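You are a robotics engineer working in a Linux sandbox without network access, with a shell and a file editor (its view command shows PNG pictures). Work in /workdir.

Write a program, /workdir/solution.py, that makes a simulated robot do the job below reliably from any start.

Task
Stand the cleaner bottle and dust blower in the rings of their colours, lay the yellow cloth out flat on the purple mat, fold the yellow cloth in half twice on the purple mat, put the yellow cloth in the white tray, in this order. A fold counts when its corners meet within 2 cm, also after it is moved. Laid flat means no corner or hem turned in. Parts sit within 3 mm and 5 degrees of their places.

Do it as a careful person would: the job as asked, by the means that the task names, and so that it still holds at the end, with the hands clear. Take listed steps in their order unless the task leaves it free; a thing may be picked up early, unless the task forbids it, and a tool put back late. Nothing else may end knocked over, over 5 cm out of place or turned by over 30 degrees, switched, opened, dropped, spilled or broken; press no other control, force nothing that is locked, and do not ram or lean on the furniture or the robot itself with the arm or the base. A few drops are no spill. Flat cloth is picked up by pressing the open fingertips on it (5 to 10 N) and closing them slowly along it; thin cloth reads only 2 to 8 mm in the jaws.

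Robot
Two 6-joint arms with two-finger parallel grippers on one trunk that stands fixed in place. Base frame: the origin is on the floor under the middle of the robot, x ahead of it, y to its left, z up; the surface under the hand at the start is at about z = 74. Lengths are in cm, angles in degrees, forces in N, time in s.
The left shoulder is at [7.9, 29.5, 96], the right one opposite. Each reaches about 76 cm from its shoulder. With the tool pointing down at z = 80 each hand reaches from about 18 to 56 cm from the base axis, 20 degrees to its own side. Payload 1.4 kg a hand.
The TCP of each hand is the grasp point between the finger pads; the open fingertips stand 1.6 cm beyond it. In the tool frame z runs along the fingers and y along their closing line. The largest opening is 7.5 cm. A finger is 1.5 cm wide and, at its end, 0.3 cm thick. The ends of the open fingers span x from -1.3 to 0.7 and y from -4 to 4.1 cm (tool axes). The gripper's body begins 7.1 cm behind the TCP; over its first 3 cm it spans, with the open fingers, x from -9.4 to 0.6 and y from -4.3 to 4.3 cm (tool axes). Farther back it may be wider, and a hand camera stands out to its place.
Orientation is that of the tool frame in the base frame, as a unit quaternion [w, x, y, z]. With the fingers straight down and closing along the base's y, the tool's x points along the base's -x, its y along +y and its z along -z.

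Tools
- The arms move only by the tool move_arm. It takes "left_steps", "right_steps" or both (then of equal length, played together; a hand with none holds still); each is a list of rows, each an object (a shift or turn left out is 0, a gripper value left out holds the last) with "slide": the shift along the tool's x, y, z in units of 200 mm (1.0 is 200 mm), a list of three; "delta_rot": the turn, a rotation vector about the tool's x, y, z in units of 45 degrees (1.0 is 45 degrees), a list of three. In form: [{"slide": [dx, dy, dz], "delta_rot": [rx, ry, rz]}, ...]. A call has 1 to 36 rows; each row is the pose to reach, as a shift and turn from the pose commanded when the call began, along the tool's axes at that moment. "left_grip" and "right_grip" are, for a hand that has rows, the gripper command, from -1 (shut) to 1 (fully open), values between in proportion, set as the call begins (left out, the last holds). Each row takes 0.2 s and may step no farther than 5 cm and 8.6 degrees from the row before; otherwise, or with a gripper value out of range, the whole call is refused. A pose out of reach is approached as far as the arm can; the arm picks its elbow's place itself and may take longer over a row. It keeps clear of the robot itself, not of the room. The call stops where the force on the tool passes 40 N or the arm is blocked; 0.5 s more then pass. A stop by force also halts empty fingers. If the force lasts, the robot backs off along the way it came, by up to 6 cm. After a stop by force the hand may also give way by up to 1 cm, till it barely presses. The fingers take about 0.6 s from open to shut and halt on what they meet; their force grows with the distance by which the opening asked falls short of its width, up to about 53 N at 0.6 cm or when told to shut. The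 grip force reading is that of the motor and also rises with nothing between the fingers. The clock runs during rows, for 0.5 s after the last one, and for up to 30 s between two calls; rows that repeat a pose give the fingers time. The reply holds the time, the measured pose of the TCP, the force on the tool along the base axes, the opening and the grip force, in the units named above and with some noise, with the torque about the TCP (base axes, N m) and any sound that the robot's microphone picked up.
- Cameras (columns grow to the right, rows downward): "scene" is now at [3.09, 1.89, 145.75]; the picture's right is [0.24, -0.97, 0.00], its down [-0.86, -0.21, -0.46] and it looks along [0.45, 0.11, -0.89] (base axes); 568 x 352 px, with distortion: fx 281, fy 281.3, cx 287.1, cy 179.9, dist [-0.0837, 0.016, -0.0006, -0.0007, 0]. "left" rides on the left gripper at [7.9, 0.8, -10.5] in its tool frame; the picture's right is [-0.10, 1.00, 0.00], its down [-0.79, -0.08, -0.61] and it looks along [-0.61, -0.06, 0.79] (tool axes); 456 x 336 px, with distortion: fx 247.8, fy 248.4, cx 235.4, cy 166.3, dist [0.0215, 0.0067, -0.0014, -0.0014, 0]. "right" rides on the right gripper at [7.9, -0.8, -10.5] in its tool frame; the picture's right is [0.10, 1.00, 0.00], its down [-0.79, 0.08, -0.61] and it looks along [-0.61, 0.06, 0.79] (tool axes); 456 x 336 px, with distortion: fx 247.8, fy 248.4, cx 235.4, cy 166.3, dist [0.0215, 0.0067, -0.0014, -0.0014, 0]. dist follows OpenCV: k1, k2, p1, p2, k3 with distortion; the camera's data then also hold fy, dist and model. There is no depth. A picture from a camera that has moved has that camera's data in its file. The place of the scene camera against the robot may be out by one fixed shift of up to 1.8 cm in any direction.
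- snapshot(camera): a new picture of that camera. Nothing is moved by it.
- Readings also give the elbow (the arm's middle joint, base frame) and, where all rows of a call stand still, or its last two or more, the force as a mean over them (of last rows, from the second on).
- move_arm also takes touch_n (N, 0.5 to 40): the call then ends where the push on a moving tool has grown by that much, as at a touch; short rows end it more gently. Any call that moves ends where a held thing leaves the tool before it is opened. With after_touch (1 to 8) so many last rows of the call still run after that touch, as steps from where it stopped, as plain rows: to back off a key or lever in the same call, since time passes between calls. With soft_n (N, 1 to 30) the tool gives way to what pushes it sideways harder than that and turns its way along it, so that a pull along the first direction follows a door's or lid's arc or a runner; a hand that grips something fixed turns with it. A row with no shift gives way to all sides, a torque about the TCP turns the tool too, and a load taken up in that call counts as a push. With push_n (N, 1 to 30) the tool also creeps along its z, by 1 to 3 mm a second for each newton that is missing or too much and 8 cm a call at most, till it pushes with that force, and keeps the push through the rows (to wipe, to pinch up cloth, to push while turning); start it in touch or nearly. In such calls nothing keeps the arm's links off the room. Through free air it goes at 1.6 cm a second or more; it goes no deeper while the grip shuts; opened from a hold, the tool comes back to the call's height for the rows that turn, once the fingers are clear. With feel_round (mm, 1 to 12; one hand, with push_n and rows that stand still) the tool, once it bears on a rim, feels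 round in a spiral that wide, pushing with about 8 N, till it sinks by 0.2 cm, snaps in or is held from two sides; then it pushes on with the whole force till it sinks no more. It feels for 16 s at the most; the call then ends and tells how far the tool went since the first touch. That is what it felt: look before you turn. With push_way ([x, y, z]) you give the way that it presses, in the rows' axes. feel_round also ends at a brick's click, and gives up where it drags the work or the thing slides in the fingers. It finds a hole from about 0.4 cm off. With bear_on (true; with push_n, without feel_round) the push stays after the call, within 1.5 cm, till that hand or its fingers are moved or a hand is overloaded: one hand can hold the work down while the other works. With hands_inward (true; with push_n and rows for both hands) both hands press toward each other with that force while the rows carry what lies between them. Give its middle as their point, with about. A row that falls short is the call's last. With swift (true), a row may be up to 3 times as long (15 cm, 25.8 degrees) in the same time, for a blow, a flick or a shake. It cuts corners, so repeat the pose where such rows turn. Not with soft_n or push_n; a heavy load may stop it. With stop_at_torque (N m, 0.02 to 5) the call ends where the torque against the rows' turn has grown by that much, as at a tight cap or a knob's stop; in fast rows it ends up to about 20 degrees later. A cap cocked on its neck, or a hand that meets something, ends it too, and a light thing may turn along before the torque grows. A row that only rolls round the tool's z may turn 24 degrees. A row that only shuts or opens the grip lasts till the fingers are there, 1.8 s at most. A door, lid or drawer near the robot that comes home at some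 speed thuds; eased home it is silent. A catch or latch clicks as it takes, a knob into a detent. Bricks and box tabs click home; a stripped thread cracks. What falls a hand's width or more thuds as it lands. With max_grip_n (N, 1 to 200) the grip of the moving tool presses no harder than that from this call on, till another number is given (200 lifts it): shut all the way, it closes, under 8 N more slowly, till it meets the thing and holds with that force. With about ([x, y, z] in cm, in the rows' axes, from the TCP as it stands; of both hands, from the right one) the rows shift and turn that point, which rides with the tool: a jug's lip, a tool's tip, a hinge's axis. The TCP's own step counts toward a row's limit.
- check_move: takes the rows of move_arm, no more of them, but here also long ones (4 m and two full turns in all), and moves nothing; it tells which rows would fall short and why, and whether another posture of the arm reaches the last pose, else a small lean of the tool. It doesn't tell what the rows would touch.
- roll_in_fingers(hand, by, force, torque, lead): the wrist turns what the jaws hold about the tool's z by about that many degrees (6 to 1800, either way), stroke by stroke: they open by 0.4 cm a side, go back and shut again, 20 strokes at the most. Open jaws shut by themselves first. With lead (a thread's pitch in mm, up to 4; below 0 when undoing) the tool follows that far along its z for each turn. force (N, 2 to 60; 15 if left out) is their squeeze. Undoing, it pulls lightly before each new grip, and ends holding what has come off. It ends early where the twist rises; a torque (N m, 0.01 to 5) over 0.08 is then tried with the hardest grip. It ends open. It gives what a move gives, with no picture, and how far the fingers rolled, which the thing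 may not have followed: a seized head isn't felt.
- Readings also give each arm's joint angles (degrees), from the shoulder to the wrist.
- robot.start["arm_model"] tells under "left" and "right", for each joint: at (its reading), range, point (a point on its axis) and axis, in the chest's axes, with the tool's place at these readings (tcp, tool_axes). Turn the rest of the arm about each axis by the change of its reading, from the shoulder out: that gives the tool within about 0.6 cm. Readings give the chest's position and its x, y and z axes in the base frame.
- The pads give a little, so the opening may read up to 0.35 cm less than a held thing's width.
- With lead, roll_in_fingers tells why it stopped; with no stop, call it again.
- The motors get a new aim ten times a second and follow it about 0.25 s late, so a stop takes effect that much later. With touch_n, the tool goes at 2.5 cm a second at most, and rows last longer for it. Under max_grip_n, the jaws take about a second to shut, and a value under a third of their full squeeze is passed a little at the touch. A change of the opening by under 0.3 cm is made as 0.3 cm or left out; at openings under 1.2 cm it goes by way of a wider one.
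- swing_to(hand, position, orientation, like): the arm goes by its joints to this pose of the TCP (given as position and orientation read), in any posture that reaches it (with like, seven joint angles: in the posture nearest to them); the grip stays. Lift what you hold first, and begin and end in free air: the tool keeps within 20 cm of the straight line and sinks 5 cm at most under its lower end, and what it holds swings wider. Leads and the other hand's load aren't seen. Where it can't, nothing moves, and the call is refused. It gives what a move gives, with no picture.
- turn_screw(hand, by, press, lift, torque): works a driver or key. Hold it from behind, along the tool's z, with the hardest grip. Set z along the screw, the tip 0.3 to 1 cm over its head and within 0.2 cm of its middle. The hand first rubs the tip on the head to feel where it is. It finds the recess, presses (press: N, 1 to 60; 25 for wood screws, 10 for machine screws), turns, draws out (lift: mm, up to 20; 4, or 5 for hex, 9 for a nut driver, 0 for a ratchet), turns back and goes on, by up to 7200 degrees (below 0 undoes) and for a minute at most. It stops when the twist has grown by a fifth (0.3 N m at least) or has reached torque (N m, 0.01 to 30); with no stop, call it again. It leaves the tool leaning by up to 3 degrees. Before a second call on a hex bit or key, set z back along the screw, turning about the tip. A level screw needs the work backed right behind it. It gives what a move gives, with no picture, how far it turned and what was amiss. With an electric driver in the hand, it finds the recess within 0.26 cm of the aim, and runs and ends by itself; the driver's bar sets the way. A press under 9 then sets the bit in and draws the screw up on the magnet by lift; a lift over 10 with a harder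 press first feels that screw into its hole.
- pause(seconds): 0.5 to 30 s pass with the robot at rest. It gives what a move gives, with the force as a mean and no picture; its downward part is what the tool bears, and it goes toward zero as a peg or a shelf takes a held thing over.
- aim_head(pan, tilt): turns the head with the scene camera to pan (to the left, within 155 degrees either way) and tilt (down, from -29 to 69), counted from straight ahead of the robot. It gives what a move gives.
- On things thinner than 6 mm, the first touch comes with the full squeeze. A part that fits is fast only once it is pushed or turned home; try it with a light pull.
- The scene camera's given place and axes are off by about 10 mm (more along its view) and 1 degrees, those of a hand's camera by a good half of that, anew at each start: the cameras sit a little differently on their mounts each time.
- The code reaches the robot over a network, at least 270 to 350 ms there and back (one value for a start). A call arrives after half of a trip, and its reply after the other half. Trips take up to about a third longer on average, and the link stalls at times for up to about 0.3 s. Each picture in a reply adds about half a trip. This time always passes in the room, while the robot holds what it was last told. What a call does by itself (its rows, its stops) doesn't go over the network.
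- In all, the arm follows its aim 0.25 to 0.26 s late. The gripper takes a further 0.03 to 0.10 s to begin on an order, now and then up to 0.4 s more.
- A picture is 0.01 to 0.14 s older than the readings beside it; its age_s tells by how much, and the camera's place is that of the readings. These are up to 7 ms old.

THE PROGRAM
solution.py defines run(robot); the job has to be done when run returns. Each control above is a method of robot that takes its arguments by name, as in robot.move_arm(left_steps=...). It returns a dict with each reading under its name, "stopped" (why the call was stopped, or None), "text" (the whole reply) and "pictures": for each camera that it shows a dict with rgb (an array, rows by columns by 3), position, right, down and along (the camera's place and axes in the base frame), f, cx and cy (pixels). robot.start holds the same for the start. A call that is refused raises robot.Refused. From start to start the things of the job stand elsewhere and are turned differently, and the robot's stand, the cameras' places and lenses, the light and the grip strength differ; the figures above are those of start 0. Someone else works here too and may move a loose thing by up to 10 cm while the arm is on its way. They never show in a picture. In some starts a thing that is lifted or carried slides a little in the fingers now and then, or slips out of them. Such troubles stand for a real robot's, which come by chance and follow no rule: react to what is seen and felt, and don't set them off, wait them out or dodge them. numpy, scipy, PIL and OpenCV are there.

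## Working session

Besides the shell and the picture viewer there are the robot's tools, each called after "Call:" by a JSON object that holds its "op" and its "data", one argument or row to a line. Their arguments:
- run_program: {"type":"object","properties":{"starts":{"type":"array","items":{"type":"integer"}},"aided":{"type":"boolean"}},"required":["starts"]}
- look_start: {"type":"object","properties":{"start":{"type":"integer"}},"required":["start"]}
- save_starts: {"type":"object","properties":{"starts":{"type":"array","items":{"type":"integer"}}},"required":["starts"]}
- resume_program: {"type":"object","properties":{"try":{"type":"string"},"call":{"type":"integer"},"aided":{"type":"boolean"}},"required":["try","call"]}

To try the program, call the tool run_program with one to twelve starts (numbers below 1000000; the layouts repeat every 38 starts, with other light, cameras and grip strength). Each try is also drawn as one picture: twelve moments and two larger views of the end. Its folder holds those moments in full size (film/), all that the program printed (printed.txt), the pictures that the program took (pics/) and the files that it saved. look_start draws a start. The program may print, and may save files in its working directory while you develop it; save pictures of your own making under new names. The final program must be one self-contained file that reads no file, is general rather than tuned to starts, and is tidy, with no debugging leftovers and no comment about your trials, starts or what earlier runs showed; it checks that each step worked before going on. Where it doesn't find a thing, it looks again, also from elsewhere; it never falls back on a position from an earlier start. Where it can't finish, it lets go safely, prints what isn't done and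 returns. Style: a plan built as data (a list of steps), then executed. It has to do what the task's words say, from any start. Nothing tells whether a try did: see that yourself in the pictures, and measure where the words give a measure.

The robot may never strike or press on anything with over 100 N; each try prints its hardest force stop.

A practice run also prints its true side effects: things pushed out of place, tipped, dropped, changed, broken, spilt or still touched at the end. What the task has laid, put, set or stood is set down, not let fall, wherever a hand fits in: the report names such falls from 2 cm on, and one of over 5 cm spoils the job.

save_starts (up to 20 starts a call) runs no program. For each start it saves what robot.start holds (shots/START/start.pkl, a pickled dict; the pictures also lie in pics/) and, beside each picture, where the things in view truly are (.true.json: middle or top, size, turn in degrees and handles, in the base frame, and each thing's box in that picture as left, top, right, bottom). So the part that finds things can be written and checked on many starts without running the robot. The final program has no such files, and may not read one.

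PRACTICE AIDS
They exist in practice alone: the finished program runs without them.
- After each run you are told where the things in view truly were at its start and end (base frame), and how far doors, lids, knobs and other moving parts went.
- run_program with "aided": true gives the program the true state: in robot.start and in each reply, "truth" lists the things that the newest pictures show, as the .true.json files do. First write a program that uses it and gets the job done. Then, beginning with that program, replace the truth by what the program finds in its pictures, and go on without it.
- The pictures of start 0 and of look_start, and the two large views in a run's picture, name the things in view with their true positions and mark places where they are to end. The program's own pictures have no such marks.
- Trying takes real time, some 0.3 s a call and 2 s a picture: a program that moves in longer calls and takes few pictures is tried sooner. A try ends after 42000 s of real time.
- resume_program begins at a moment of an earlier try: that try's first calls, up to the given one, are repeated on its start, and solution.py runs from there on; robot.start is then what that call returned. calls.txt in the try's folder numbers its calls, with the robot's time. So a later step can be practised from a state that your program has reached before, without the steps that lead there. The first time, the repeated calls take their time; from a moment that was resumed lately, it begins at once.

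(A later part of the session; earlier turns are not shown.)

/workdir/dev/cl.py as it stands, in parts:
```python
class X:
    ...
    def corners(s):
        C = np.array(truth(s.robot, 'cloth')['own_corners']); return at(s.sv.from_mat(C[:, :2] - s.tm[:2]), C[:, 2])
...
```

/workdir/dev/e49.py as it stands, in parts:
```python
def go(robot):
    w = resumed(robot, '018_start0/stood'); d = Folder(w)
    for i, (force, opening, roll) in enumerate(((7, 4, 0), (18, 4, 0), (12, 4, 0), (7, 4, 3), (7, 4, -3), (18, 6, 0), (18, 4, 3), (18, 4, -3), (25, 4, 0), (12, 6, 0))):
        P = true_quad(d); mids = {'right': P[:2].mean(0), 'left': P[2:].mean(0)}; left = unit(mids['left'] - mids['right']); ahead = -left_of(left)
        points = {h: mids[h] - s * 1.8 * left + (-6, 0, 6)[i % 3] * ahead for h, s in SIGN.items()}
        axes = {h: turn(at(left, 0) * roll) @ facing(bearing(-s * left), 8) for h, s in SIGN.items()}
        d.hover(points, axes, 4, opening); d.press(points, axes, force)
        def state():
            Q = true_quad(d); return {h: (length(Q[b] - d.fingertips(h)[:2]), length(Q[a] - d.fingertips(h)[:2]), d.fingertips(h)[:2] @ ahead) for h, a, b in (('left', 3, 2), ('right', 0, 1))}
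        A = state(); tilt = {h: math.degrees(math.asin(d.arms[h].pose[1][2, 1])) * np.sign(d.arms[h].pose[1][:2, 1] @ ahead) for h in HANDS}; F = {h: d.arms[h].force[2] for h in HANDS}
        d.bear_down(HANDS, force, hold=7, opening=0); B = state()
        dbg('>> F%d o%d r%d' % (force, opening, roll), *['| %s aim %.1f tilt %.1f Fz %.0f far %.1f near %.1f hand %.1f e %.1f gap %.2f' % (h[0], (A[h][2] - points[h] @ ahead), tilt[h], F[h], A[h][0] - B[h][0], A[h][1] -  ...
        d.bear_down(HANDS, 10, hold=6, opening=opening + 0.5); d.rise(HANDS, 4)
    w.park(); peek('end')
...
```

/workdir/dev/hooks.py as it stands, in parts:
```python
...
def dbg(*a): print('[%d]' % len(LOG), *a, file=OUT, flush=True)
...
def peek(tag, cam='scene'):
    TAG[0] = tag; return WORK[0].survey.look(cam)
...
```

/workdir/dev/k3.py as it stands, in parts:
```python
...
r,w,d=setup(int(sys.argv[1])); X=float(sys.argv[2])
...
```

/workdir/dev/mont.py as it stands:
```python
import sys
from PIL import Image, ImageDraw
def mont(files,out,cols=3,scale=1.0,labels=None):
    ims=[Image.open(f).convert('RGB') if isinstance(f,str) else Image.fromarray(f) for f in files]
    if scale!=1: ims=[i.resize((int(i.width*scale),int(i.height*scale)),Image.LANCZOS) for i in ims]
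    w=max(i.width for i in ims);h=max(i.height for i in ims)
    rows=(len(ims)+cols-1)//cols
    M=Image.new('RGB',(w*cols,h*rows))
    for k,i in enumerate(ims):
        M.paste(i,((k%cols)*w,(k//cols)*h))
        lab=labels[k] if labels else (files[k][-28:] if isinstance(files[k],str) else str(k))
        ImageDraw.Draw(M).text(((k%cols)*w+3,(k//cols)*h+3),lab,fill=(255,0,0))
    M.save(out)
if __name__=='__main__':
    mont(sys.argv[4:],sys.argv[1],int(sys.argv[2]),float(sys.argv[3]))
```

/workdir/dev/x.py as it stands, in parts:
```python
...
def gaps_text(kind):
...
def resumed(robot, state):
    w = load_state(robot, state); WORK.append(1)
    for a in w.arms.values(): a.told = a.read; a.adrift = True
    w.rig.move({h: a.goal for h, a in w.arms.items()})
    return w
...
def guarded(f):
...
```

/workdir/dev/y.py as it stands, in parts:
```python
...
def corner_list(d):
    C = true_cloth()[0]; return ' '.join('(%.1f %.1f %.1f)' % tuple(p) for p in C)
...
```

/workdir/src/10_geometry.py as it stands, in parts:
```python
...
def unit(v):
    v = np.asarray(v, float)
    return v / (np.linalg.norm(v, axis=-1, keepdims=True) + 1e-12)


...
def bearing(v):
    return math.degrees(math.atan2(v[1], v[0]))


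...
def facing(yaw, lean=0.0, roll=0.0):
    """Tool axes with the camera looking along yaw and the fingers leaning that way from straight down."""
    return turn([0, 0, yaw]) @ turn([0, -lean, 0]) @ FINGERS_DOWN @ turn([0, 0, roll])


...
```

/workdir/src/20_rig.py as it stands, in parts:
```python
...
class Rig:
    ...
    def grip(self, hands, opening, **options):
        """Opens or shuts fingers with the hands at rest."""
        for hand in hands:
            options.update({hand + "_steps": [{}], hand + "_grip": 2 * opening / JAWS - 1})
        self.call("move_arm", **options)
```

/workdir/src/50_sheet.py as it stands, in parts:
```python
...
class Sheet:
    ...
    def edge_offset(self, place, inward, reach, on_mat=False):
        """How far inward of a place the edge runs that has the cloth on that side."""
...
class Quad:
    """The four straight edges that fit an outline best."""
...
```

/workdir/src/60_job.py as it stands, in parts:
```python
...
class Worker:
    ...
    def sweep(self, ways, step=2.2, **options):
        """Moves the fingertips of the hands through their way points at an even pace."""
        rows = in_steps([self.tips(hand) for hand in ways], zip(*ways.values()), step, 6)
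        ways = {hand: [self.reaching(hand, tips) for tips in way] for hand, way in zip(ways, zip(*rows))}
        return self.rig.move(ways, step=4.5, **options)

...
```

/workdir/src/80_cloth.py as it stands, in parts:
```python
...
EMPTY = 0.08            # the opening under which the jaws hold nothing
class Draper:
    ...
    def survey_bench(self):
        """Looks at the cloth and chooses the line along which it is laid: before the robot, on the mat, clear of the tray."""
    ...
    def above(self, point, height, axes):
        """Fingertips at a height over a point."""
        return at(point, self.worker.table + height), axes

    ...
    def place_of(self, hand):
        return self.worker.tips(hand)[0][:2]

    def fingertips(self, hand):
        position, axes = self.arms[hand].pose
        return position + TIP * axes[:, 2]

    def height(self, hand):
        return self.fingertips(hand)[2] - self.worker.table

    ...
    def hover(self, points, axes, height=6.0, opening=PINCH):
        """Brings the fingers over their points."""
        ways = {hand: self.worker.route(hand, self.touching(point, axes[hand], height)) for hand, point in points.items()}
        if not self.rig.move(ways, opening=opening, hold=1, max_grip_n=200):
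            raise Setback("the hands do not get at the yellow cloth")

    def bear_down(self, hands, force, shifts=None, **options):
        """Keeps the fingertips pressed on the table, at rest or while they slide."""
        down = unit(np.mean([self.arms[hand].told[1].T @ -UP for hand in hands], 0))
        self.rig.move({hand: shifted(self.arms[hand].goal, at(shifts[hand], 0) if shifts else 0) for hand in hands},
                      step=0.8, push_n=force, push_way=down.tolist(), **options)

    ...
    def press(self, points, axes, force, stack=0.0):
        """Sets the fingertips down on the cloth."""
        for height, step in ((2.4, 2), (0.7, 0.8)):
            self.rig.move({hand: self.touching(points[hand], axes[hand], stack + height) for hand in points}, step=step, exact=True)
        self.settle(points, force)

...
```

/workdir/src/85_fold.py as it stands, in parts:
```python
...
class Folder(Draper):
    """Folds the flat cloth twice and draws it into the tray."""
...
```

```bash
cd /workdir && cat dev/b.sh dev/hooks.py dev/x.py dev/y.py dev/s.sh dev/seq.py dev/g.py dev/v.py
```

```text
#!/bin/bash
cd /workdir; cat src/*.py dev/hooks.py dev/x.py dev/y.py dev/$1.py > solution.py; python -m py_compile solution.py && echo built


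import pickle, time, sys, os
TAGS = []; TAG = [None]; WORK = []
LOG = []
OUT = open('dbg.txt', 'w')
np.set_printoptions(suppress=True, linewidth=220, precision=2)
def dbg(*a): print('[%d]' % len(LOG), *a, file=OUT, flush=True)
_call = Rig.call
def _logged(self, name, **kw):
    t0 = time.time()
    r = _call(self, name, **kw)
    LOG.append((name, {k: (v if not k.endswith('_steps') else len(v)) for k, v in kw.items()}, {k: v for k, v in r.items() if k != 'text'}, time.time() - t0))
    if name == 'snapshot':
        f = sys._getframe(1); names = []
        while f and len(names) < 1:
            if f.f_code.co_name not in ('look', 'sheet', 'overview', 'g', 'call', '<lambda>'): names.append(f.f_code.co_name)
            f = f.f_back
        TAGS.append((TAG[0] or names[0], len(LOG))); TAG[0] = None
        c = next((t for t in r.get('truth', []) if 'cloth' in t['name']), None)
        if c and kw['camera'] == 'scene' and WORK and WORK[0].tray and WORK[1:]: dbg('  <%s>' % TAGS[-1][0], cloth_text(c))
    for k, v in r.items():
        if 'out of reach' in k: dbg('   REACH', k[:10], v[:120])
    if r.get('stopped') and not (kw.get('touch_n') and 'as much as was asked' in r['stopped']): dbg('   STOPPED', r['stopped'][:150])
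    return r
Rig.call = _logged
def truth(robot, key, top=False):
    for r in [l[2] for l in LOG[::-1]] + [robot.start]:
        for t in r.get('truth', []):
            if key in t['name'] and ('top' in t) == top: return t
def dump(robot, extra=None):
    pickle.dump(dict(start=robot.start, log=LOG, extra=extra), open('log.pkl', 'wb'))
def short(v):
    if isinstance(v, Shape): return v.name
    if isinstance(v, View): return '<%s>' % getattr(v, 'name', '')
    if isinstance(v, np.ndarray):
        if v.shape == (3, 3): return 'R(z=%s)' % v[:, 2].round(2)
        return str(v.round(2)) if v.size < 13 else '<%s>' % (v.shape,)
    if isinstance(v, (tuple, list)): return '(' + ', '.join(short(x) for x in v[:6]) + ')'
    if isinstance(v, dict): return '{' + ', '.join(f'{short(k)}: {short(x)}' for k, x in v.items()) + '}'
    if isinstance(v, (float, np.floating)): return '%.2f' % v
    return str(v)[:40]
def trace(cls, *names, args=False):
    for name in names:
        def make(f, name):
            def g(self, *a, **k):
                t0 = time.process_time(); r = f(self, *a, **k)
                dbg(name, short(a) if args else '', '->', short(r), '(%.1fs)' % (time.process_time() - t0) if time.process_time() - t0 > 1 else ''); return r
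            return g
        setattr(cls, name, make(getattr(cls, name), name))
def save_state(w, name):
    sv = w.survey
    pickle.dump(dict(state=sv.state, prior=sv.prior, mounts=sv.mounts, tray=w.tray, poses={t.name: p for t, p in w.poses.items()}, told={h: a.told for h, a in w.arms.items()},
                     start={k: v for k, v in w.rig.robot.start.items() if k in ('arm_model', 'chest position')}, call=len(LOG)), open(name + '.pkl', 'wb'))
    dbg('saved', name)
def load_state(robot, path):
    S = pickle.load(open('/workdir/runs/' + path + '.pkl', 'rb'))
    robot.start.update(S['start'])
    w = Worker(robot); sv = w.survey; sv.state, sv.prior, sv.mounts, w.tray = S['state'], S['prior'], S['mounts'], S['tray']
    for t in RINGS:
        if t.name in S['poses']: w.poses[t] = S['poses'][t.name]
    for h, a in w.arms.items(): a.offsets = sv.state[sv.PARTS[h]][:6]; a.told = S['told'][h]
    return w
def now(): return next((l[2]['t'] for l in LOG[::-1] if 't' in l[2]), 0)
def own(C):
    w = WORK[0]; tm = truth(w.rig.robot, 'mat', True); C = np.array(C, float)
    return at(w.survey.from_mat((C[:, :2] - tm['top'][:2]) @ turn([0, 0, 45 * round(w.survey.mat_yaw / 45)])[:2, :2]), C[:, 2] - 74) if tm else C
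def cloth_text(c):
    C = own(c['own_corners'])
    return 't=%.0f open %.2f top %.1f ' % (now(), c['lies_open'], c['top_z'] - 74) + ' '.join('(%.1f %.1f %.1f)' % tuple(p) for p in C) + ' sides ' + str(length(C - np.roll(C, -1, 0)).round(1))
def peek(tag, cam='scene'):
    TAG[0] = tag; return WORK[0].survey.look(cam)
def after(cls, name, f):
    old = getattr(cls, name)
    def g(self, *a, **k):
        r = old(self, *a, **k); f(self, r, *a, **k); return r
    setattr(cls, name, g)
def before(cls, name, f):
    old = getattr(cls, name)
    def g(self, *a, **k):
        f(self, *a, **k); return old(self, *a, **k)
    setattr(cls, name, g)
def start_number(): return int(os.getcwd().split('start')[-1])
def watch_margin(w, ways, **k):
    for h, way in ways.items():
        rows = in_steps([w.tips(h)], zip(way), 4, 20); m = [w.margin(h, [w.reaching(h, r[0])]) for r in rows]
        if min(m) < 0.3: dbg('   margin', h, '%.1f' % min(m), 'at', rows[int(np.argmin(m))][0][0])
before(Worker, 'sweep', watch_margin)
import traceback
def true_cloth():
    c = next((t for t in LOG[-1][2].get('truth', []) if 'cloth' in t['name']), None)
    return (own(c['own_corners']), c) if c else (None, None)
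def gaps_text(kind):
    C, c = true_cloth()
    if C is None: return ''
    D = length(C[:, None] - C[None])
    if kind == 1:
        pairs = min((((0, 1), (2, 3)), ((0, 3), (1, 2))), key=lambda p: max(D[q] for q in p))
        out = []
        for a, b in sorted(pairs, key=lambda q: -C[q[0], 1]):
            if C[a, 2] < C[b, 2]: a, b = b, a
            out.append('%.2f (%.1f %.1f %.1f)' % (D[a, b], *(C[a] - C[b])))
        return 'max %.2f  L %s R %s' % (max(D[q] for q in pairs), *out)
    m = C.mean(0) * [1, 1, 0]
    return 'max %.2f ' % D.max() + ' '.join('(%.1f %.1f %.1f)' % tuple(p - m) for p in C[np.argsort(-C[:, 2])])
def quad_text(s, q):
    t = 'sides %s ragged %.1f blunt %.1f mid %s yaw %.0f' % (q.sides.round(1), q.ragged, q.blunt, s.on_bench(q.middle).round(1), bearing(q.ahead) - s.survey.mat_yaw)
    return t
_sb = Setback.__init__
def _setback(self, *a):
    f = sys._getframe(1); names = []
    while f and len(names) < 4: names.append(f.f_code.co_name); f = f.f_back
    dbg('  !! SETBACK', *a, '<'.join(names)); Exception.__init__(self, *a)
Setback.__init__ = _setback
def _init(s, r, robot):
    if not WORK: WORK.append(s)
after(Worker, '__init__', _init)
def _stood(s, r, thing):
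    dbg('== stood', thing.name, 't=%.0f' % now())
    if thing is BLOWER: WORK.append(1); save_state(s.worker, 'stood')
after(Stander, 'stand', _stood)
def announce(cls, *names):
    for n in names: before(cls, n, lambda s, *a, n=n, **k: dbg('-- %s' % n, short([x for x in a if isinstance(x, (float, int, str))]), 't=%.0f' % now()))
announce(Spreader, 'trail', 'fetch', 'lay_forward', 'lay_backward', 'open_out')
announce(Draper, 'put_down')
announce(Folder, 'fold_away', 'fold_across', 'draw_into_tray')
after(Draper, 'pinch', lambda s, r, points, axes, *a, **k: dbg('   pinched', ' '.join('%s %s yaw %.0f lean %.0f gap %.2f' % (h, s.on_bench(p).round(1), wrap(bearing(axes[h][:2, 1]) - 90), math.degrees(math.acos(min(1, -axes[h][2, 2]))), s.arms[h].gap) for h, p in points.items())))
def _flat(s, r, sheet):
    q = Quad(sheet, s.survey.mat_yaw); dbg('   flat?', r, 'share %.2f' % sheet.share, quad_text(s, q))
    if r: dbg('== FLAT t=%.0f' % now(), cloth_text(true_cloth()[1]) if true_cloth()[1] else ''); save_state(s.worker, 'flat')
after(Spreader, 'is_flat', _flat)
after(Spreader, 'hems_of', lambda s, r, sheet: dbg('   hems', ' '.join('%.1f:%s-%s' % (f, s.on_bench(sheet.points[a]).round(), s.on_bench(sheet.points[b]).round()) for f, a, b in r[:3])))
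_lying = Folder.lying
def lying(s, depth, width, leeway, what):
    caller = sys._getframe(1).f_code.co_name
    TAG[0] = what.replace(' ', '_'); sb = s.survey_bench
    def spy():
        sheet = sb(); dbg('   lying', what, quad_text(s, Quad(sheet, s.survey.mat_yaw)))
        if (caller, what) == ('fold_away', 'folded'): dbg('== FOLD1' if leeway < 3 else '== rough1', gaps_text(1))
        if (caller, what) == ('fold_across', 'folded twice'): dbg('== FOLD2' if leeway < 3 else '== rough2', gaps_text(2))
        return sheet
    s.survey_bench = spy
    try: return _lying(s, depth, width, leeway, what)
    finally: del s.survey_bench
Folder.lying = lying
after(Folder, 'in_compartment', lambda s, r: dbg('== TRAY', r, gaps_text(2), 't=%.0f' % now()))
def _corner(s, r, place, hems, reach, on_mat=False):
    C, c = true_cloth()
    if C is not None:
        k = length(C[:, :2] - r).argmin(); dbg('   corner', LOG[-1][1].get('camera'), 'guess off', (place - C[k, :2]).round(1), 'seen off', (r - C[k, :2]).round(2), 'z %.1f' % C[k, 2])
after(Sheet, 'corner_near', _corner)
def resumed(robot, state):
    w = load_state(robot, state); WORK.append(1)
    for a in w.arms.values(): a.told = a.read; a.adrift = True
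    w.rig.move({h: a.goal for h, a in w.arms.items()})
    return w
def run_number(): return int(os.getcwd().split('/')[-1].split('_')[0])
whole = run
def guarded(f):
    def run(robot):
        try: f(robot)
        except (Trouble, Setback) as e: dbg('TROUBLE', e); peek('trouble')
        except Exception: dbg('CRASH', traceback.format_exc())
        finally: dbg('== END t=%.0f' % now()); dump(robot, TAGS)
    return run


def corners_now(d, tag='c'):
    peek(tag); return true_cloth()[0]
def true_quad(d):
    C = corners_now(d)[:, :2]; m = C.mean(0)
    return C[[np.argmax((C - m) @ heading(a)) for a in (-135, -45, 45, 135)]]
def mid_fold(d, P, way=-1, inset=1.5, lean=8, lift=20.5, end=None, drag=4, opening=4.5, force=10):
    "P: near right, far right, far left, near left"
    mids = {'right': P[:2].mean(0), 'left': P[2:].mean(0)}; left = unit(mids['left'] - mids['right'])
    points = {h: mids[h] - s * inset * left for h, s in SIGN.items()}
    axes = {h: facing(bearing(-s * left), lean) for h, s in SIGN.items()}
    d.rig.move({h: d.worker.route(h, d.touching(points[h], axes[h], 5)) for h in HANDS}, opening=opening, hold=1, max_grip_n=200)
    d.rig.move({h: d.touching(points[h], axes[h], 0.8) for h in HANDS}, step=1.2, exact=True); d.settle(HANDS, force)
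    d.bear_down(HANDS, force, hold=7, opening=0); d.held.update(HANDS); Q = true_quad(d)
    dbg('pinch', *['%s gap %.2f far-near %.2f' % (h, d.arms[h].gap, length(Q[b] - d.arms[h].pose[0][:2]) - length(Q[a] - d.arms[h].pose[0][:2])) for h, a, b in (('left', 3, 2), ('right', 0, 1))])
    span = d.apart(); x0, y0 = d.on_bench((d.place_of("left") + d.place_of("right")) / 2)
    def st(*S): return {h: [d.above(d.spot(x, y + s * (span + e) / 2), z, facing(d.survey.mat_yaw - 90 * s, lean)) for x, y, z, e in S] for h, s in SIGN.items()}
    end = end or (33 if way < 0 else 50); top = end - way * (17.7 + drag)
    d.carry(st((x0, y0, 10, 0), ((x0 + top) / 2, 0, lift, 0.2), (top - 2 * way, 0, lift, 0.2)), step=2, hold=2)
    dbg('hanging', corners_now(d, 'hang').round(1).tolist())
    d.carry(st((top, 0, 17, 0.2), (top + way * 13, 0, 5, 0.2), (end - way, 0, 2, 0.2), (end, 0, 1.5, 0)), step=1.6, hold=1)
    corners_now(d, 'laid'); dbg('laid', gaps_text(1))
    d.rig.grip(HANDS, 3); d.rise(HANDS); d.worker.park(); corners_now(d, 'fold1'); dbg('== FOLD1', gaps_text(1))
def probe(d, h, p, axes, opening, force, tag, lift=5, back=True, **kw):
    w = d.worker
    w.travel(h, d.touching(p, axes, 5), opening=opening, hold=1, max_grip_n=200)
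    d.rig.move({h: d.touching(p, axes, 1.0)}, step=1.2, exact=True); d.settle([h], force); h0 = d.height(h)
    d.bear_down([h], force, hold=8, opening=0, **kw); g0 = d.arms[h].gap
    w.sweep({h: [d.above(d.place_of(h), lift, axes)]}, step=1.5)
    peek(tag); dbg('>>', tag, 'opening', opening, 'force', force, 'h %.2f' % h0, 'gap', g0, d.arms[h].gap)
    if back:
        d.lower([h], 0.2); d.bear_down([h], 5, hold=5, opening=opening); d.rise([h], 6)
def pre_ridge(d, h, p, yaw, opening, lean=10):
    axes = facing(yaw, lean); w = d.worker
    w.travel(h, d.touching(p, axes, 5), opening=opening, hold=1, max_grip_n=200)
    d.rig.move({h: d.touching(p, axes, 0.9)}, step=1.2, exact=True); d.settle([h], 6)
    d.bear_down([h], 6, hold=8, opening=0); dbg('ridge gap', d.arms[h].gap)
    w.sweep({h: [d.above(d.place_of(h), 1.0, axes)]}, step=1); d.rig.grip([h], 3); d.rise([h], 7)
def hem_pairs(d):
    C = corners_now(d)[:, :2]; k = min(((0, 1, 2, 3), (0, 3, 1, 2)), key=lambda p: length(C[p[0]] - C[p[1]]))
    return sorted([C[list(k[:2])].mean(0), C[list(k[2:])].mean(0)], key=lambda p: -p[1])
def ridge_fold(d, S, N, lift=7, opening=7.5, at_share=0.5, tip=1.5, roll=35, top=19.5, drag=4, end=7, lean=5):
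    w, h = d.worker, 'left'; n = unit(N - S); left = left_of(n); axes = facing(bearing(n), lean)
    probe(d, h, S + 1.5 * n, axes, opening, 8, 'spine', lift=lift, back=False); peek('spine', h)
    d.lower([h], lift - 3); d.rig.grip([h], 4.5)
    w.sweep({h: [d.above(d.place_of(h), 9, axes)]}); peek('ridge', h); peek('ridge')
    c = S + (N - S) * at_share - 0.8 * n
    w.sweep({h: [d.above(c, 9, axes)]}); w.sweep({h: [d.above(c, tip, axes)]}, step=1.5, exact=True); peek('around', h)
    d.rig.grip([h], 0); dbg('ridge gap', d.arms[h].gap); peek('shut', h)
    e = c + end * left; s = e - (16 + drag) * left
    rolled = lambda a: turn(at(n, 0) * a) @ axes
    w.sweep({h: [d.above(c, 10, axes), d.above((c + s) / 2, top, axes), d.above(s - 2 * left, top, axes)]}, step=2, hold=2); peek('hang'); peek('hang', h); dbg('hang', gaps_text(2))
    w.sweep({h: [d.above(s, 15, rolled(-roll / 3)), d.above(s + 11 * left, 5, rolled(-roll)), d.above(e - left, 2, rolled(-roll)), d.above(e, 1.2, rolled(-roll))]}, step=1.6, hold=1)
    peek('laid'); dbg('laid', gaps_text(2)); peek('laid', h)
    d.rig.grip([h], 3); w.sweep({h: [d.above(e + 4 * left, 4, rolled(-roll)), d.above(e + 6 * left, 10, axes)]}); peek('free', h); w.park(); peek('fold2'); dbg('== FOLD2', gaps_text(2))

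def to_tray(d, place, axes, up=8, end=8.4):
    w = d.worker; base = facing(w.tray[1], 0).T; rel = facing(d.survey.mat_yaw, 0).T @ axes
    way = [(w.in_tray((CLOTH_SPOT[0], aside), height), facing(w.tray[1], 0) @ rel) for aside, height in ((-20, up - 2), (-15, up), (-3, up), (3, 5), (end - .8, 2.6), (end, 1.6))]
    ahead = [tips for tips in way if (tips[0][:2] - place)[1] > 3]
    w.sweep({'left': [d.above(place + [0, 1], 2, axes)] + ahead}, step=1.5, hold=1); peek('in'); dbg('in', gaps_text(2), d.arms['left'].gap)
def tray_across(d, opening=4.5):
    w = d.worker; q = Quad(d.survey_bench(), 0); p = q.corners[2:].mean(0) - 1.5 * q.left; axes = facing(bearing(-q.left), 8)
    probe(d, 'left', p, axes, opening, 8, 'edge', lift=2, back=False); dbg('pinched', gaps_text(2)); peek('edge', 'left')
    to_tray(d, p, axes, end=7)
    d.lower(['left'], 1.0); d.bear_down(['left'], 4, hold=3); d.bear_down(['left'], 4, hold=5, opening=opening + .5); d.rise(['left'], 8); peek('tray', 'left'); w.park(); peek('tray'); dbg('== TRAY', gaps_text(2))
def edge_axes(inward, way, lean, roll):
    return turn(at(left_of(inward), 0) * -roll) @ facing(bearing(way * left_of(inward)), lean)
def pair_choice(d, paths, inward, roll):
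    w = d.worker; opts = {}
    for h in HANDS:
        opts[h] = []
        for way in (1, -1):
            for lean in (-25, -12, 0, 10, 20, 30, 40):
                ax = edge_axes(inward[h], way, lean, roll); P = [d.touching(paths[h][0][0], ax, 0)] + [w.reaching(h, d.above(p, z, ax)) for p, z in paths[h][1:]]
                m = min(min(w.arms[h].slack(p) / 4 for p in P), 2)
                if m > 0.5: opts[h].append((m, ax, lean, [w.arms[h].balls(p) for p in P]))
    best = [(min(a[0], b[0], *(room_between(x, y) - ARMS_APART for x, y in zip(a[3], b[3]))) - 0.004 * (abs(a[2] - 8) + abs(b[2] - 8)), a[1], b[1], a[2], b[2]) for a in opts['left'] for b in opts['right']]
    best = max(best, key=lambda b: b[0]); dbg('choice %.1f' % best[0], best[3:], [round(wrap(bearing(a[:2, 1]) - 90)) for a in best[1:3]])
    return dict(zip(HANDS, best[1:3]))
def edge_fold(d, ends, v, kind, opening=4, out=0.5, roll=7, force=7, lift=20, ahead=6, drag=4, stretch=0.3, tilt=0, shift=0, slack=1.8):
    w = d.worker; u = unit(ends['right'] - ends['left']); inward = {'left': u, 'right': -u}
    v = left_of(u) * np.sign(left_of(u) @ v)
    points = {h: ends[h] + (opening / 2 - out) * inward[h] + shift * v for h in HANDS}; top = ahead - 17 - drag
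    axes = pair_choice(d, {h: [(points[h], 0), (points[h] + (top - 2) * v, lift), (points[h] + ahead * v, 0)] for h in HANDS}, inward, roll)
    d.rig.move({h: w.route(h, d.touching(points[h] - 3 * inward[h], axes[h], 7)) for h in HANDS}, opening=opening, max_grip_n=200)
    d.rig.move({h: d.touching(points[h], axes[h], 2.5) for h in HANDS}, step=1.5, hold=1)
    d.rig.move({h: d.touching(points[h], axes[h], 0.9) for h in HANDS}, step=1.2, exact=True); d.settle(HANDS, force)
    for h in HANDS: peek('down', h); dbg(h, 'off', (d.arms[h].pose[0] + TIP * d.arms[h].pose[1][:, 2])[:2] - points[h], 'h %.2f' % d.height(h))
    if slack: d.bear_down(HANDS, force, {h: slack * inward[h] for h in HANDS}, hold=2)
    d.bear_down(HANDS, force, hold=7, opening=0); d.held.update(HANDS)
    dbg('gaps', [d.arms[h].gap for h in HANDS])
    for h in HANDS: peek('shut', h)
    here = {h: d.place_of(h) for h in HANDS}; hinge = at(left_of(v), 0)
    def st(*S): return {h: [d.above(here[h] + k * v - e / 2 * inward[h], z, turn(hinge * t) @ axes[h]) for k, z, e, t in S] for h in HANDS}
    d.carry(st((0, 3, 0, 0), (0, 10, stretch, 0)), step=1.5); peek('half')
    d.carry(st((top / 2, lift, stretch, 0), (top - 2, lift, stretch, 0)), step=2, hold=2)
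    dbg('hanging', corners_now(d, 'hang').round(1).tolist(), [d.arms[h].gap for h in HANDS])
    for h in HANDS: peek('hang', h)
    d.carry(st((top, 16.5, stretch, 0), (top + 13, 5, stretch, tilt), (ahead - 1, 2.2, stretch, tilt), (ahead, 1.6, 0, tilt)), step=1.6, hold=1)
    corners_now(d, 'laid'); dbg('laid', gaps_text(kind))
    for h in HANDS: peek('laid', h)
    d.rig.grip(HANDS, 3); d.held.clear(); w.sweep(st((ahead, 3.5, 1, tilt), (ahead, 9, 5, 0)))
    for h in HANDS: peek('free', h)
    w.park(); corners_now(d, 'fold%d' % kind); dbg('== FOLD%d' % kind, gaps_text(kind))

def tent_fold(d, S, N, lift=9, opening=4, tip=1.5, roll=35, top=19.5, drag=4, end=7, lean=5, toward=3, pull=0):
    w, h = d.worker, 'left'; n = unit(N - S); left = left_of(n); axes = facing(bearing(n), lean); side = facing(bearing(-left), 8)
    probe(d, h, S + (opening / 2 - .5) * n, side, opening, 7, 'spine', lift=1.5, back=False); dbg('pinched', gaps_text(1))
    p = d.place_of(h) + toward * n
    w.sweep({h: [d.above(p, lift, side)]}, step=1.5); peek('tent'); peek('tent', h); dbg('tent', gaps_text(1))
    d.rig.grip([h], 3); w.sweep({h: [d.above(p, lift + 4, side)]})
    c = (S + N) / 2 - pull * n
    w.sweep({h: [d.above(c, lift + 3, axes)]}, opening=5); peek('ridge', h); peek('ridge')
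    w.sweep({h: [d.above(c, tip, axes)]}, step=1.5, exact=True); peek('around', h)
    d.rig.grip([h], 0); dbg('ridge gap', d.arms[h].gap); peek('shut', h)
    lay_packet(d, c, n, axes, roll, top, drag, end)
def lay_packet(d, c, n, axes, roll=35, top=19.5, drag=4, end=7):
    w, h = d.worker, 'left'; left = left_of(n)
    e = c + end * left; s = e - (16 + drag) * left
    rolled = lambda a: turn(at(n, 0) * a) @ axes
    w.sweep({h: [d.above(c, 10, axes), d.above((c + s) / 2, top, axes), d.above(s - 2 * left, top, axes)]}, step=2, hold=2); peek('hang'); dbg('hang', gaps_text(2))
    w.sweep({h: [d.above(s, 15, rolled(-roll / 3)), d.above(s + 11 * left, 5, rolled(-roll)), d.above(e - left, 2, rolled(-roll)), d.above(e, 1.2, rolled(-roll))]}, step=1.6, hold=1)
    peek('laid'); dbg('laid', gaps_text(2))
    d.rig.grip([h], 3); w.sweep({h: [d.above(e + 4 * left, 4, rolled(-roll)), d.above(e + 6 * left, 10, axes)]}); peek('free', h); w.park(); peek('fold2'); dbg('== FOLD2', gaps_text(2))
def nudge(d, points, shifts, kind, force=4, opening=3, yaw=None, lean=8, tag='nudge'):
    w = d.worker; axes = {h: facing(d.survey.mat_yaw if yaw is None else yaw * SIGN[h], lean) for h in points}
    for h in points: axes[h] = w.reaching(h, d.above(points[h] + shifts[h], 0, axes[h]))[1]
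    d.rig.move({h: w.route(h, d.touching(points[h], axes[h], 4)) for h in points}, opening=opening, hold=1)
    d.rig.move({h: d.touching(points[h], axes[h], 1.2) for h in points}, step=1.2, exact=True); d.settle(list(points), force)
    p0 = {h: d.arms[h].pose[0] for h in points}; C0 = corners_now(d, 'pre')
    d.slide(shifts, force); F = [d.arms[h].force.tolist() for h in points]
    moved = {h: (d.arms[h].pose[0] - p0[h]) for h in points}
    d.rise(list(points), 5); C1 = corners_now(d, 'post'); order = np.lexsort((-C0[:, 2], -np.round(C0[:, 1] - C0[:, 1].mean(), -1)))
    dbg('>>', tag, 'moved', *[v[:2].round(1) for v in moved.values()], 'F', *[f[2] for f in F], 'corners', ' '.join('(%.1f %.1f)' % tuple(v[:2]) for v in (C1 - C0)[order]), gaps_text(kind))
def corner_list(d):
    C = true_cloth()[0]; return ' '.join('(%.1f %.1f %.1f)' % tuple(p) for p in C)
def ridge2(d, lift=11, inset=1.2, spine_open=4, sink=3, opening=7.5, tip=0.9, share=0.47, eye=True, roll=35, pull=0):
    w = d.worker; q = Quad(d.survey_bench(), 0); dbg('strip', corner_list(d), gaps_text(1))
    spine, axes = q.corners[1:3].mean(0), facing(bearing(q.ahead), 8); inward = unit(q.corners[[0, 3]].mean(0) - spine); P = spine + inset * inward
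    if eye: w.travel('right', d.touching(spine + 17.5 * inward - 14 * q.left, facing(60, 20), 6), opening=7.5)
    def look(tag):
        peek(tag); dbg(tag, corner_list(d), 'gap', d.arms['left'].gap)
        if eye: peek(tag, 'right')
    d.hover({'left': P}, {'left': axes}, 4, spine_open); d.pinch({'left': P}, {'left': axes})
    d.carry({'left': [d.above(P + pull * inward, lift, axes)]}, step=1.5); look('up')
    d.carry({'left': [d.above(P + pull * inward, lift - sink, axes)]}, step=1.5); d.rig.grip(['left'], 4.5); d.rise(['left'], 5); look('free')
    if eye: w.park('right')
    c = spine + (17.5 * share + pull / 2) * inward
    d.hover({'left': c}, {'left': axes}, 10, opening=opening); peek('over', 'left')
    w.sweep({'left': [d.above(c, tip, axes)]}, step=1.5, exact=True); peek('around', 'left'); dbg('h %.2f' % d.height('left'))
    d.rig.grip(['left'], 0); peek('shut', 'left'); peek('shut'); dbg('shut', corner_list(d), 'gap', d.arms['left'].gap)
    lay_packet(d, c, -inward, axes, roll)
def two_fold(d, lift=7.5, feed=10.5, inside=3.0, opening=5.5, tip=0.8, roll=45, olean=38, oroll=20, top=17, end=7, lean_to=1.5, pull=0):
    w = d.worker; q = Quad(d.survey_bench(), 0); dbg('strip', corner_list(d), gaps_text(1))
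    spine, mouth = q.corners[1:3].mean(0), q.corners[[0, 3]].mean(0); n = unit(spine - mouth); left = left_of(n); P = spine - 1.2 * n
    rolled = lambda axes, a: turn(at(n, 0) * -a) @ axes
    A = facing(bearing(n), 8); S = rolled(facing(bearing(n) - 8, 4), roll); O = facing(bearing(n) + 8, olean)
    def look(tag, *cams):
        peek(tag); dbg(tag, corner_list(d), 'gaps', d.arms['left'].gap, d.arms['right'].gap, gaps_text(2)[:9])
        for c in cams: peek(tag, c)
    d.hover({'left': P}, {'left': A}, 4); d.pinch({'left': P}, {'left': A})
    d.carry({'left': [d.above(P, 5, A), d.above(P + pull * n, lift, A)]}, step=1.5); look('up')
    sheet = d.sheet(height=0.4); shift = np.mean([sheet.edge_offset(mouth + k * left + 1.5 * n, n, 4) for k in (-7, 7)]) + 1.5; dbg('mouth moved %.1f' % shift)
    Q = mouth + (shift + inside) * n
    d.hover({'right': Q - 3 * n}, {'right': O}, 4.5, opening); peek('over', 'right')
    w.sweep({'right': [d.above(Q, tip, O)]}, step=1.2, exact=True); peek('around', 'right'); dbg('h %.2f' % d.height('right'), d.fingertips('right')[:2] - Q)
    dbg('around', corner_list(d)); d.carry({'left': [d.above(P + (pull - 0.5) * n, feed, A)]}, step=1); peek('fed', 'right'); dbg('fed', corner_list(d))
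    d.rig.grip(['right'], 0); d.held.add('right'); look('shut', 'right')
    span = 14.5 - (inside - 2); c = (P + Q) / 2; e = c + end * left
    def st(*L): return {'left': [d.above(e - k * left + span / 2 * n, z + up, S) for k, z, up, r in L], 'right': [d.above(e - k * left - span / 2 * n, z, rolled(O, r)) for k, z, up, r in L]}
    d.carry({'left': [d.above(P - 0.5 * n, feed + 2, A)], 'right': [d.above(Q, 3, O)]}); look('both', 'right')
    d.carry(st((7, 10, 5, 0), (13.5, top, 2, 0), (21, top, 2, 0)), step=2, hold=2); look('hang', 'right')
    d.carry(st((19, top - 4, 2, 0), (10, 4.5, 1.5, oroll), (2, 2, 0.5, oroll), (0, 1.4, 0, oroll)), step=1.6, hold=1); look('laid', 'right')
    d.rig.grip(HANDS, 3); d.held.clear(); w.sweep(st((-4, 2.5, 1.5, oroll), (-6, 9, 1, 0))); peek('free', 'right'); w.park(); peek('fold2'); dbg('== FOLD2', gaps_text(2))
#!/bin/bash
# short log of runs
for r in "$@"; do echo "#### $r"; grep -E "^\[[0-9]+\] (--|==|  !!|   flat\?|   STOPPED|   REACH|   lying|CRASH|TROUBLE|   unbr)" runs/$r/dbg.txt | grep -v "stood\|trail" | sed -e 's/the commanded pose is now.*//' -e 's/stopped in row//' -e 's/ragged/r/; s/blunt/b/; s/share//; s/sides//; s/False/F/' | cut -c1-150; done
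# usage: seq.py N runs...: first N bench pictures of each run, one row each
import sys,pickle,numpy as np,cv2
sys.path.insert(0,'/workdir/dev')
from mont import mont
N=int(sys.argv[1]); ims=[];labs=[]; skip=int(sys.argv[2])
for run in sys.argv[3:]:
    D=pickle.load(open(f'/workdir/runs/{run}/log.pkl','rb')); L=D['log']
    P=[(t,n) for t,n in D['extra'] if L[n-1][1]['camera']=='scene' and t in('survey_bench','flat','folded','folded_twice','in_compartment','spy','trouble')][skip:skip+N]
    for t,n in P:
        im=L[n-1][2]['pictures']['scene']['rgb']; ims.append(np.ascontiguousarray(cv2.resize(im[70:270,170:420],(375,300),interpolation=cv2.INTER_CUBIC))); labs.append(f'{run[9:]} {n}')
    for _ in range(N-len(P)): ims.append(np.zeros((300,375,3),np.uint8)); labs.append('')
mont(ims,'/workdir/view/a.png',N,min(1,1900/375/N),labs)
# usage: g.py run [xscale] [ccols] [substring filters]: montage of tagged pictures
import sys,pickle,numpy as np
sys.path.insert(0,'/workdir/dev')
from mont import mont
scale=.75; cols=4; runs=[]; filt=[]
for a in sys.argv[1:]:
    if a[0]=='x' and a[1] in '.0123': scale=float(a[1:])
    elif a[0]=='c' and a[1:].isdigit(): cols=int(a[1:])
    elif '_start' in a: runs.append(a)
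    else: filt.append(a)
ims=[];labs=[]
for run in runs:
    D=pickle.load(open(f'/workdir/runs/{run}/log.pkl','rb')); L=D['log']
    for tag,n in D['extra']:
        c=L[n-1][1]['camera']
        if filt and not any((f==tag+':'+c or f==tag or (f.endswith('*') and tag.startswith(f[:-1])) or f==':'+c) for f in filt): continue
        im=L[n-1][2]['pictures'][c]['rgb']
        ims.append(np.ascontiguousarray(np.array(__import__('cv2').resize(im[40:280,122:448],(456,336))) if c=='scene' else im[::-1,::-1])); labs.append(f'{run[9:]} {n} {tag}')
mont(ims,'/workdir/view/a.png',cols,scale,labs)
# usage: v.py [xscale] [ccols] run:call ...
import sys,pickle,numpy as np
sys.path.insert(0,'/workdir/dev')
from mont import mont
scale=1;cols=3;ims=[];labs=[];C={}
for a in sys.argv[1:]:
    if a[0]=='x': scale=float(a[1:])
    elif a[0]=='c': cols=int(a[1:])
    else:
        run,ns=a.split(':'); run=run if '_' in run else run+'_start0'
        L=C.setdefault(run,pickle.load(open(f'/workdir/runs/{run}/log.pkl','rb'))['log'])
        for n in ns.split(','):
            l=L[int(n)-1]; c=l[1]['camera']; im=l[2]['pictures'][c]['rgb']
            ims.append(np.ascontiguousarray(np.array(__import__('cv2').resize(im[70:250,170:414],(456,336),interpolation=2)) if c=='scene' else im[::-1,::-1])); labs.append(f'{run} {n}')
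mont(ims,'/workdir/view/a.png',cols,scale,labs)
```

```bash
cd /workdir && cat > dev/e50.py <<'EOF'


def go(robot):
    w = resumed(robot, '018_start0/stood'); d = Folder(w); h = 'right'
    q = Quad(d.survey_bench(), 0); dbg('strip', corner_list(d), gaps_text(1), q.corners.round(1).tolist())
    spine, mouth = q.corners[1:3].mean(0), q.corners[[0, 3]].mean(0); n = unit(spine - mouth); lean = 25
    O = facing(bearing(n), lean)
    d.hover({h: mouth}, {h: O}, 4, 4.5)
    sheet = d.sheet(h, 0.15); off = [sheet.edge_offset(mouth + k * q.left, n, 2.5) for k in (-3, 0, 3)]; dbg('edge', np.round(off, 2))
    edge = mouth + np.mean(off) * n
    for depth in (-0.3, 0.2, 0.6, 1.0):
        p = edge + (depth + 0.7 * math.cos(math.radians(lean))) * n
        d.press({h: p}, {h: O}, 7, 0.3); peek('down', h); dbg('depth', depth, 'tips off', (d.fingertips(h)[:2] - p).round(2), 'h %.2f' % d.height(h))
        d.bear_down([h], 7, hold=7, opening=0); peek('shut', h); dbg('gap', d.arms[h].gap, 'tips off', (d.fingertips(h)[:2] - p).round(2))
        w.sweep({h: [d.above(d.place_of(h), 2.5, O)]}, step=1); peek('up', h); peek('up'); dbg('gap', d.arms[h].gap, corner_list(d))
        if d.arms[h].gap > EMPTY: break
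        d.rig.grip([h], 4.5)
    w.sweep({h: [d.above(d.place_of(h) + 1.5 * n, 7, O)]}, step=1); peek('high', h); peek('high'); dbg('gap', d.arms[h].gap, corner_list(d))
run = guarded(go)
EOF
dev/b.sh e50; cat dev/k3.py
```

```text
built
import sys
exec(open('/workdir/dev/k1.py').read().split("if __name__")[0])
r,w,d=setup(int(sys.argv[1])); X=float(sys.argv[2])
def ax(tw,lean,roll): return turn([roll,0,0])@facing(tw,lean)
def check(h,P):
    bl=hand_balls(); pts=np.vstack([q[0]+bl[:,:3]@q[1].T for q in P])
    return min(min(w.arms[h].slack(q)/4 for q in P),(w.free_space(pts,None)-np.tile(bl[:,3],len(P))).min())
for S,O,sg in (('left','right',1),('right','left',-1)):
  for otw,olean,oroll in ((0,35,0),(0,42,0),(15,35,0),(15,42,0)):
    a=ax(sg*otw,olean,sg*oroll); p=d.spot(X-14.3,0)
    PO=[d.touching(p,a,0.8),w.reaching(O,d.above(p+[0,-13],19,a)),w.reaching(O,d.above(p+[0,7],1.5,a))]; BO=[w.arms[O].balls(q) for q in PO]; res=[]
    for tw in (0,-15,-30):
      for roll in (0,-20,-30,-40,-50):
        best=None
        for lean in (-20,-10,0,10,20,30,40):
            b=ax(sg*tw,lean,sg*roll); p=d.spot(X,0)
            PS=[w.reaching(S,d.above(p+[0,y],z,b)) for y,z in ((0,7),(-13,21),(7,2))]
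            room=[room_between(w.arms[S].balls(q),B)-ARMS_APART for q,B in zip(PS,BO)]
            e=(min(min(room),check(S,PS)),lean,room,max(length(turn_of(b.T@q[1])) for q in PS))
            if best is None or e[0]>best[0]: best=e
        res.append('%4.1f/%3d'%best[:2])
    print(S,'O tw %d lean %d m %.1f'%(otw,olean,check(O,PO)),' '.join(x+(' |' if i%5==4 else '') for i,x in enumerate(res)),flush=True)
```

Call:
{"op": "resume_program", "data": {
  "try": "076_start0",
  "call": 219,
  "aided": true
}}

```text
start 0: the program ran to its end; ended at 480 s after 28 calls; force stops 0; side effects: clean cloth is still touched; picture: runs/082_start0/film.png
truly, at the start (base frame, cm): blue screen cleaner bottle middle [42.9, 16.1, 81.2], turned -69.0 degrees; red dust blower middle [60.9, 7.5, 80.4], turned 2.0 degrees; yellow cloth middle [43.9, -23.8, 75.8], its own corners [[37.6, -19.3, 74.1], [36.0, -30.8, 74.1], [51.3, -24.1, 74.1], [43.5, -15.6, 74.5]], 25% lying open; purple mat top [54.6, 8.6, 74.0], turned -90.0 degrees; white tray top [36.8, 46.9, 74.4], turned -90.0 degrees; white tray middle [40.6, 46.9, 75.8], turned -90.0 degrees
truly, at the end (base frame, cm): blue screen cleaner bottle middle [53.0, 51.9, 81.6], turned -22.0 degrees; red dust blower middle [53.1, 42.1, 80.8], turned 39.0 degrees; yellow cloth middle [43.8, 3.6, 75.6], its own corners [[33.0, 16.6, 74.3], [32.9, 16.5, 74.1], [34.5, -11.2, 74.3], [35.8, -11.3, 74.9]], 45% lying open; purple mat top [54.6, 8.6, 74.0], turned -90.0 degrees; white tray top [36.8, 46.9, 74.4], turned -90.0 degrees; white tray middle [40.6, 46.9, 75.8], turned -90.0 degrees; red-taped hard disk middle [37.6, 74.8, 79.6], turned -90.0 degrees
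```

```bash
cd /workdir && grep -v "^\[[0-9]*\]   <" runs/082_start0/dbg.txt | cut -c1-220; python dev/g.py 082_start0 x1 c4 down shut up high
```

```text
[2] strip (34.3 21.1 0.2) (33.7 20.6 0.1) (36.0 -15.1 0.4) (37.1 -14.4 0.9) max 1.40  L 0.79 (0.6 0.5 0.1) R 1.40 (1.1 0.7 0.5) [[35.6, -15.1], [53.8, -13.5], [51.0, 22.0], [33.4, 21.2]]
[4] edge [-0.25 -0.2  -0.12]
[9] depth -0.3 tips off [ 0.06 -0.01] h 0.05
[11] gap 0.0 tips off [0.17 0.1 ]
[12]    STOPPED stopped in row 3 (right hand): the held thing left the tool; the commanded pose is now the measured one
[14] gap 0.0 (34.3 21.0 0.2) (33.7 20.5 0.1) (35.9 -15.0 0.4) (37.0 -14.3 0.9)
[20] depth 0.2 tips off [0.02 0.06] h 0.18
[22] gap 0.35 tips off [ 0.18 -0.43]
[25] gap 0.34 (32.5 18.5 0.2) (32.4 18.4 0.1) (34.5 -13.4 0.4) (35.8 -13.3 0.9)
[28] gap 0.34 (32.0 16.6 0.3) (31.9 16.5 0.1) (33.2 -11.3 0.3) (34.5 -11.4 0.9)
[28] == END t=479
```

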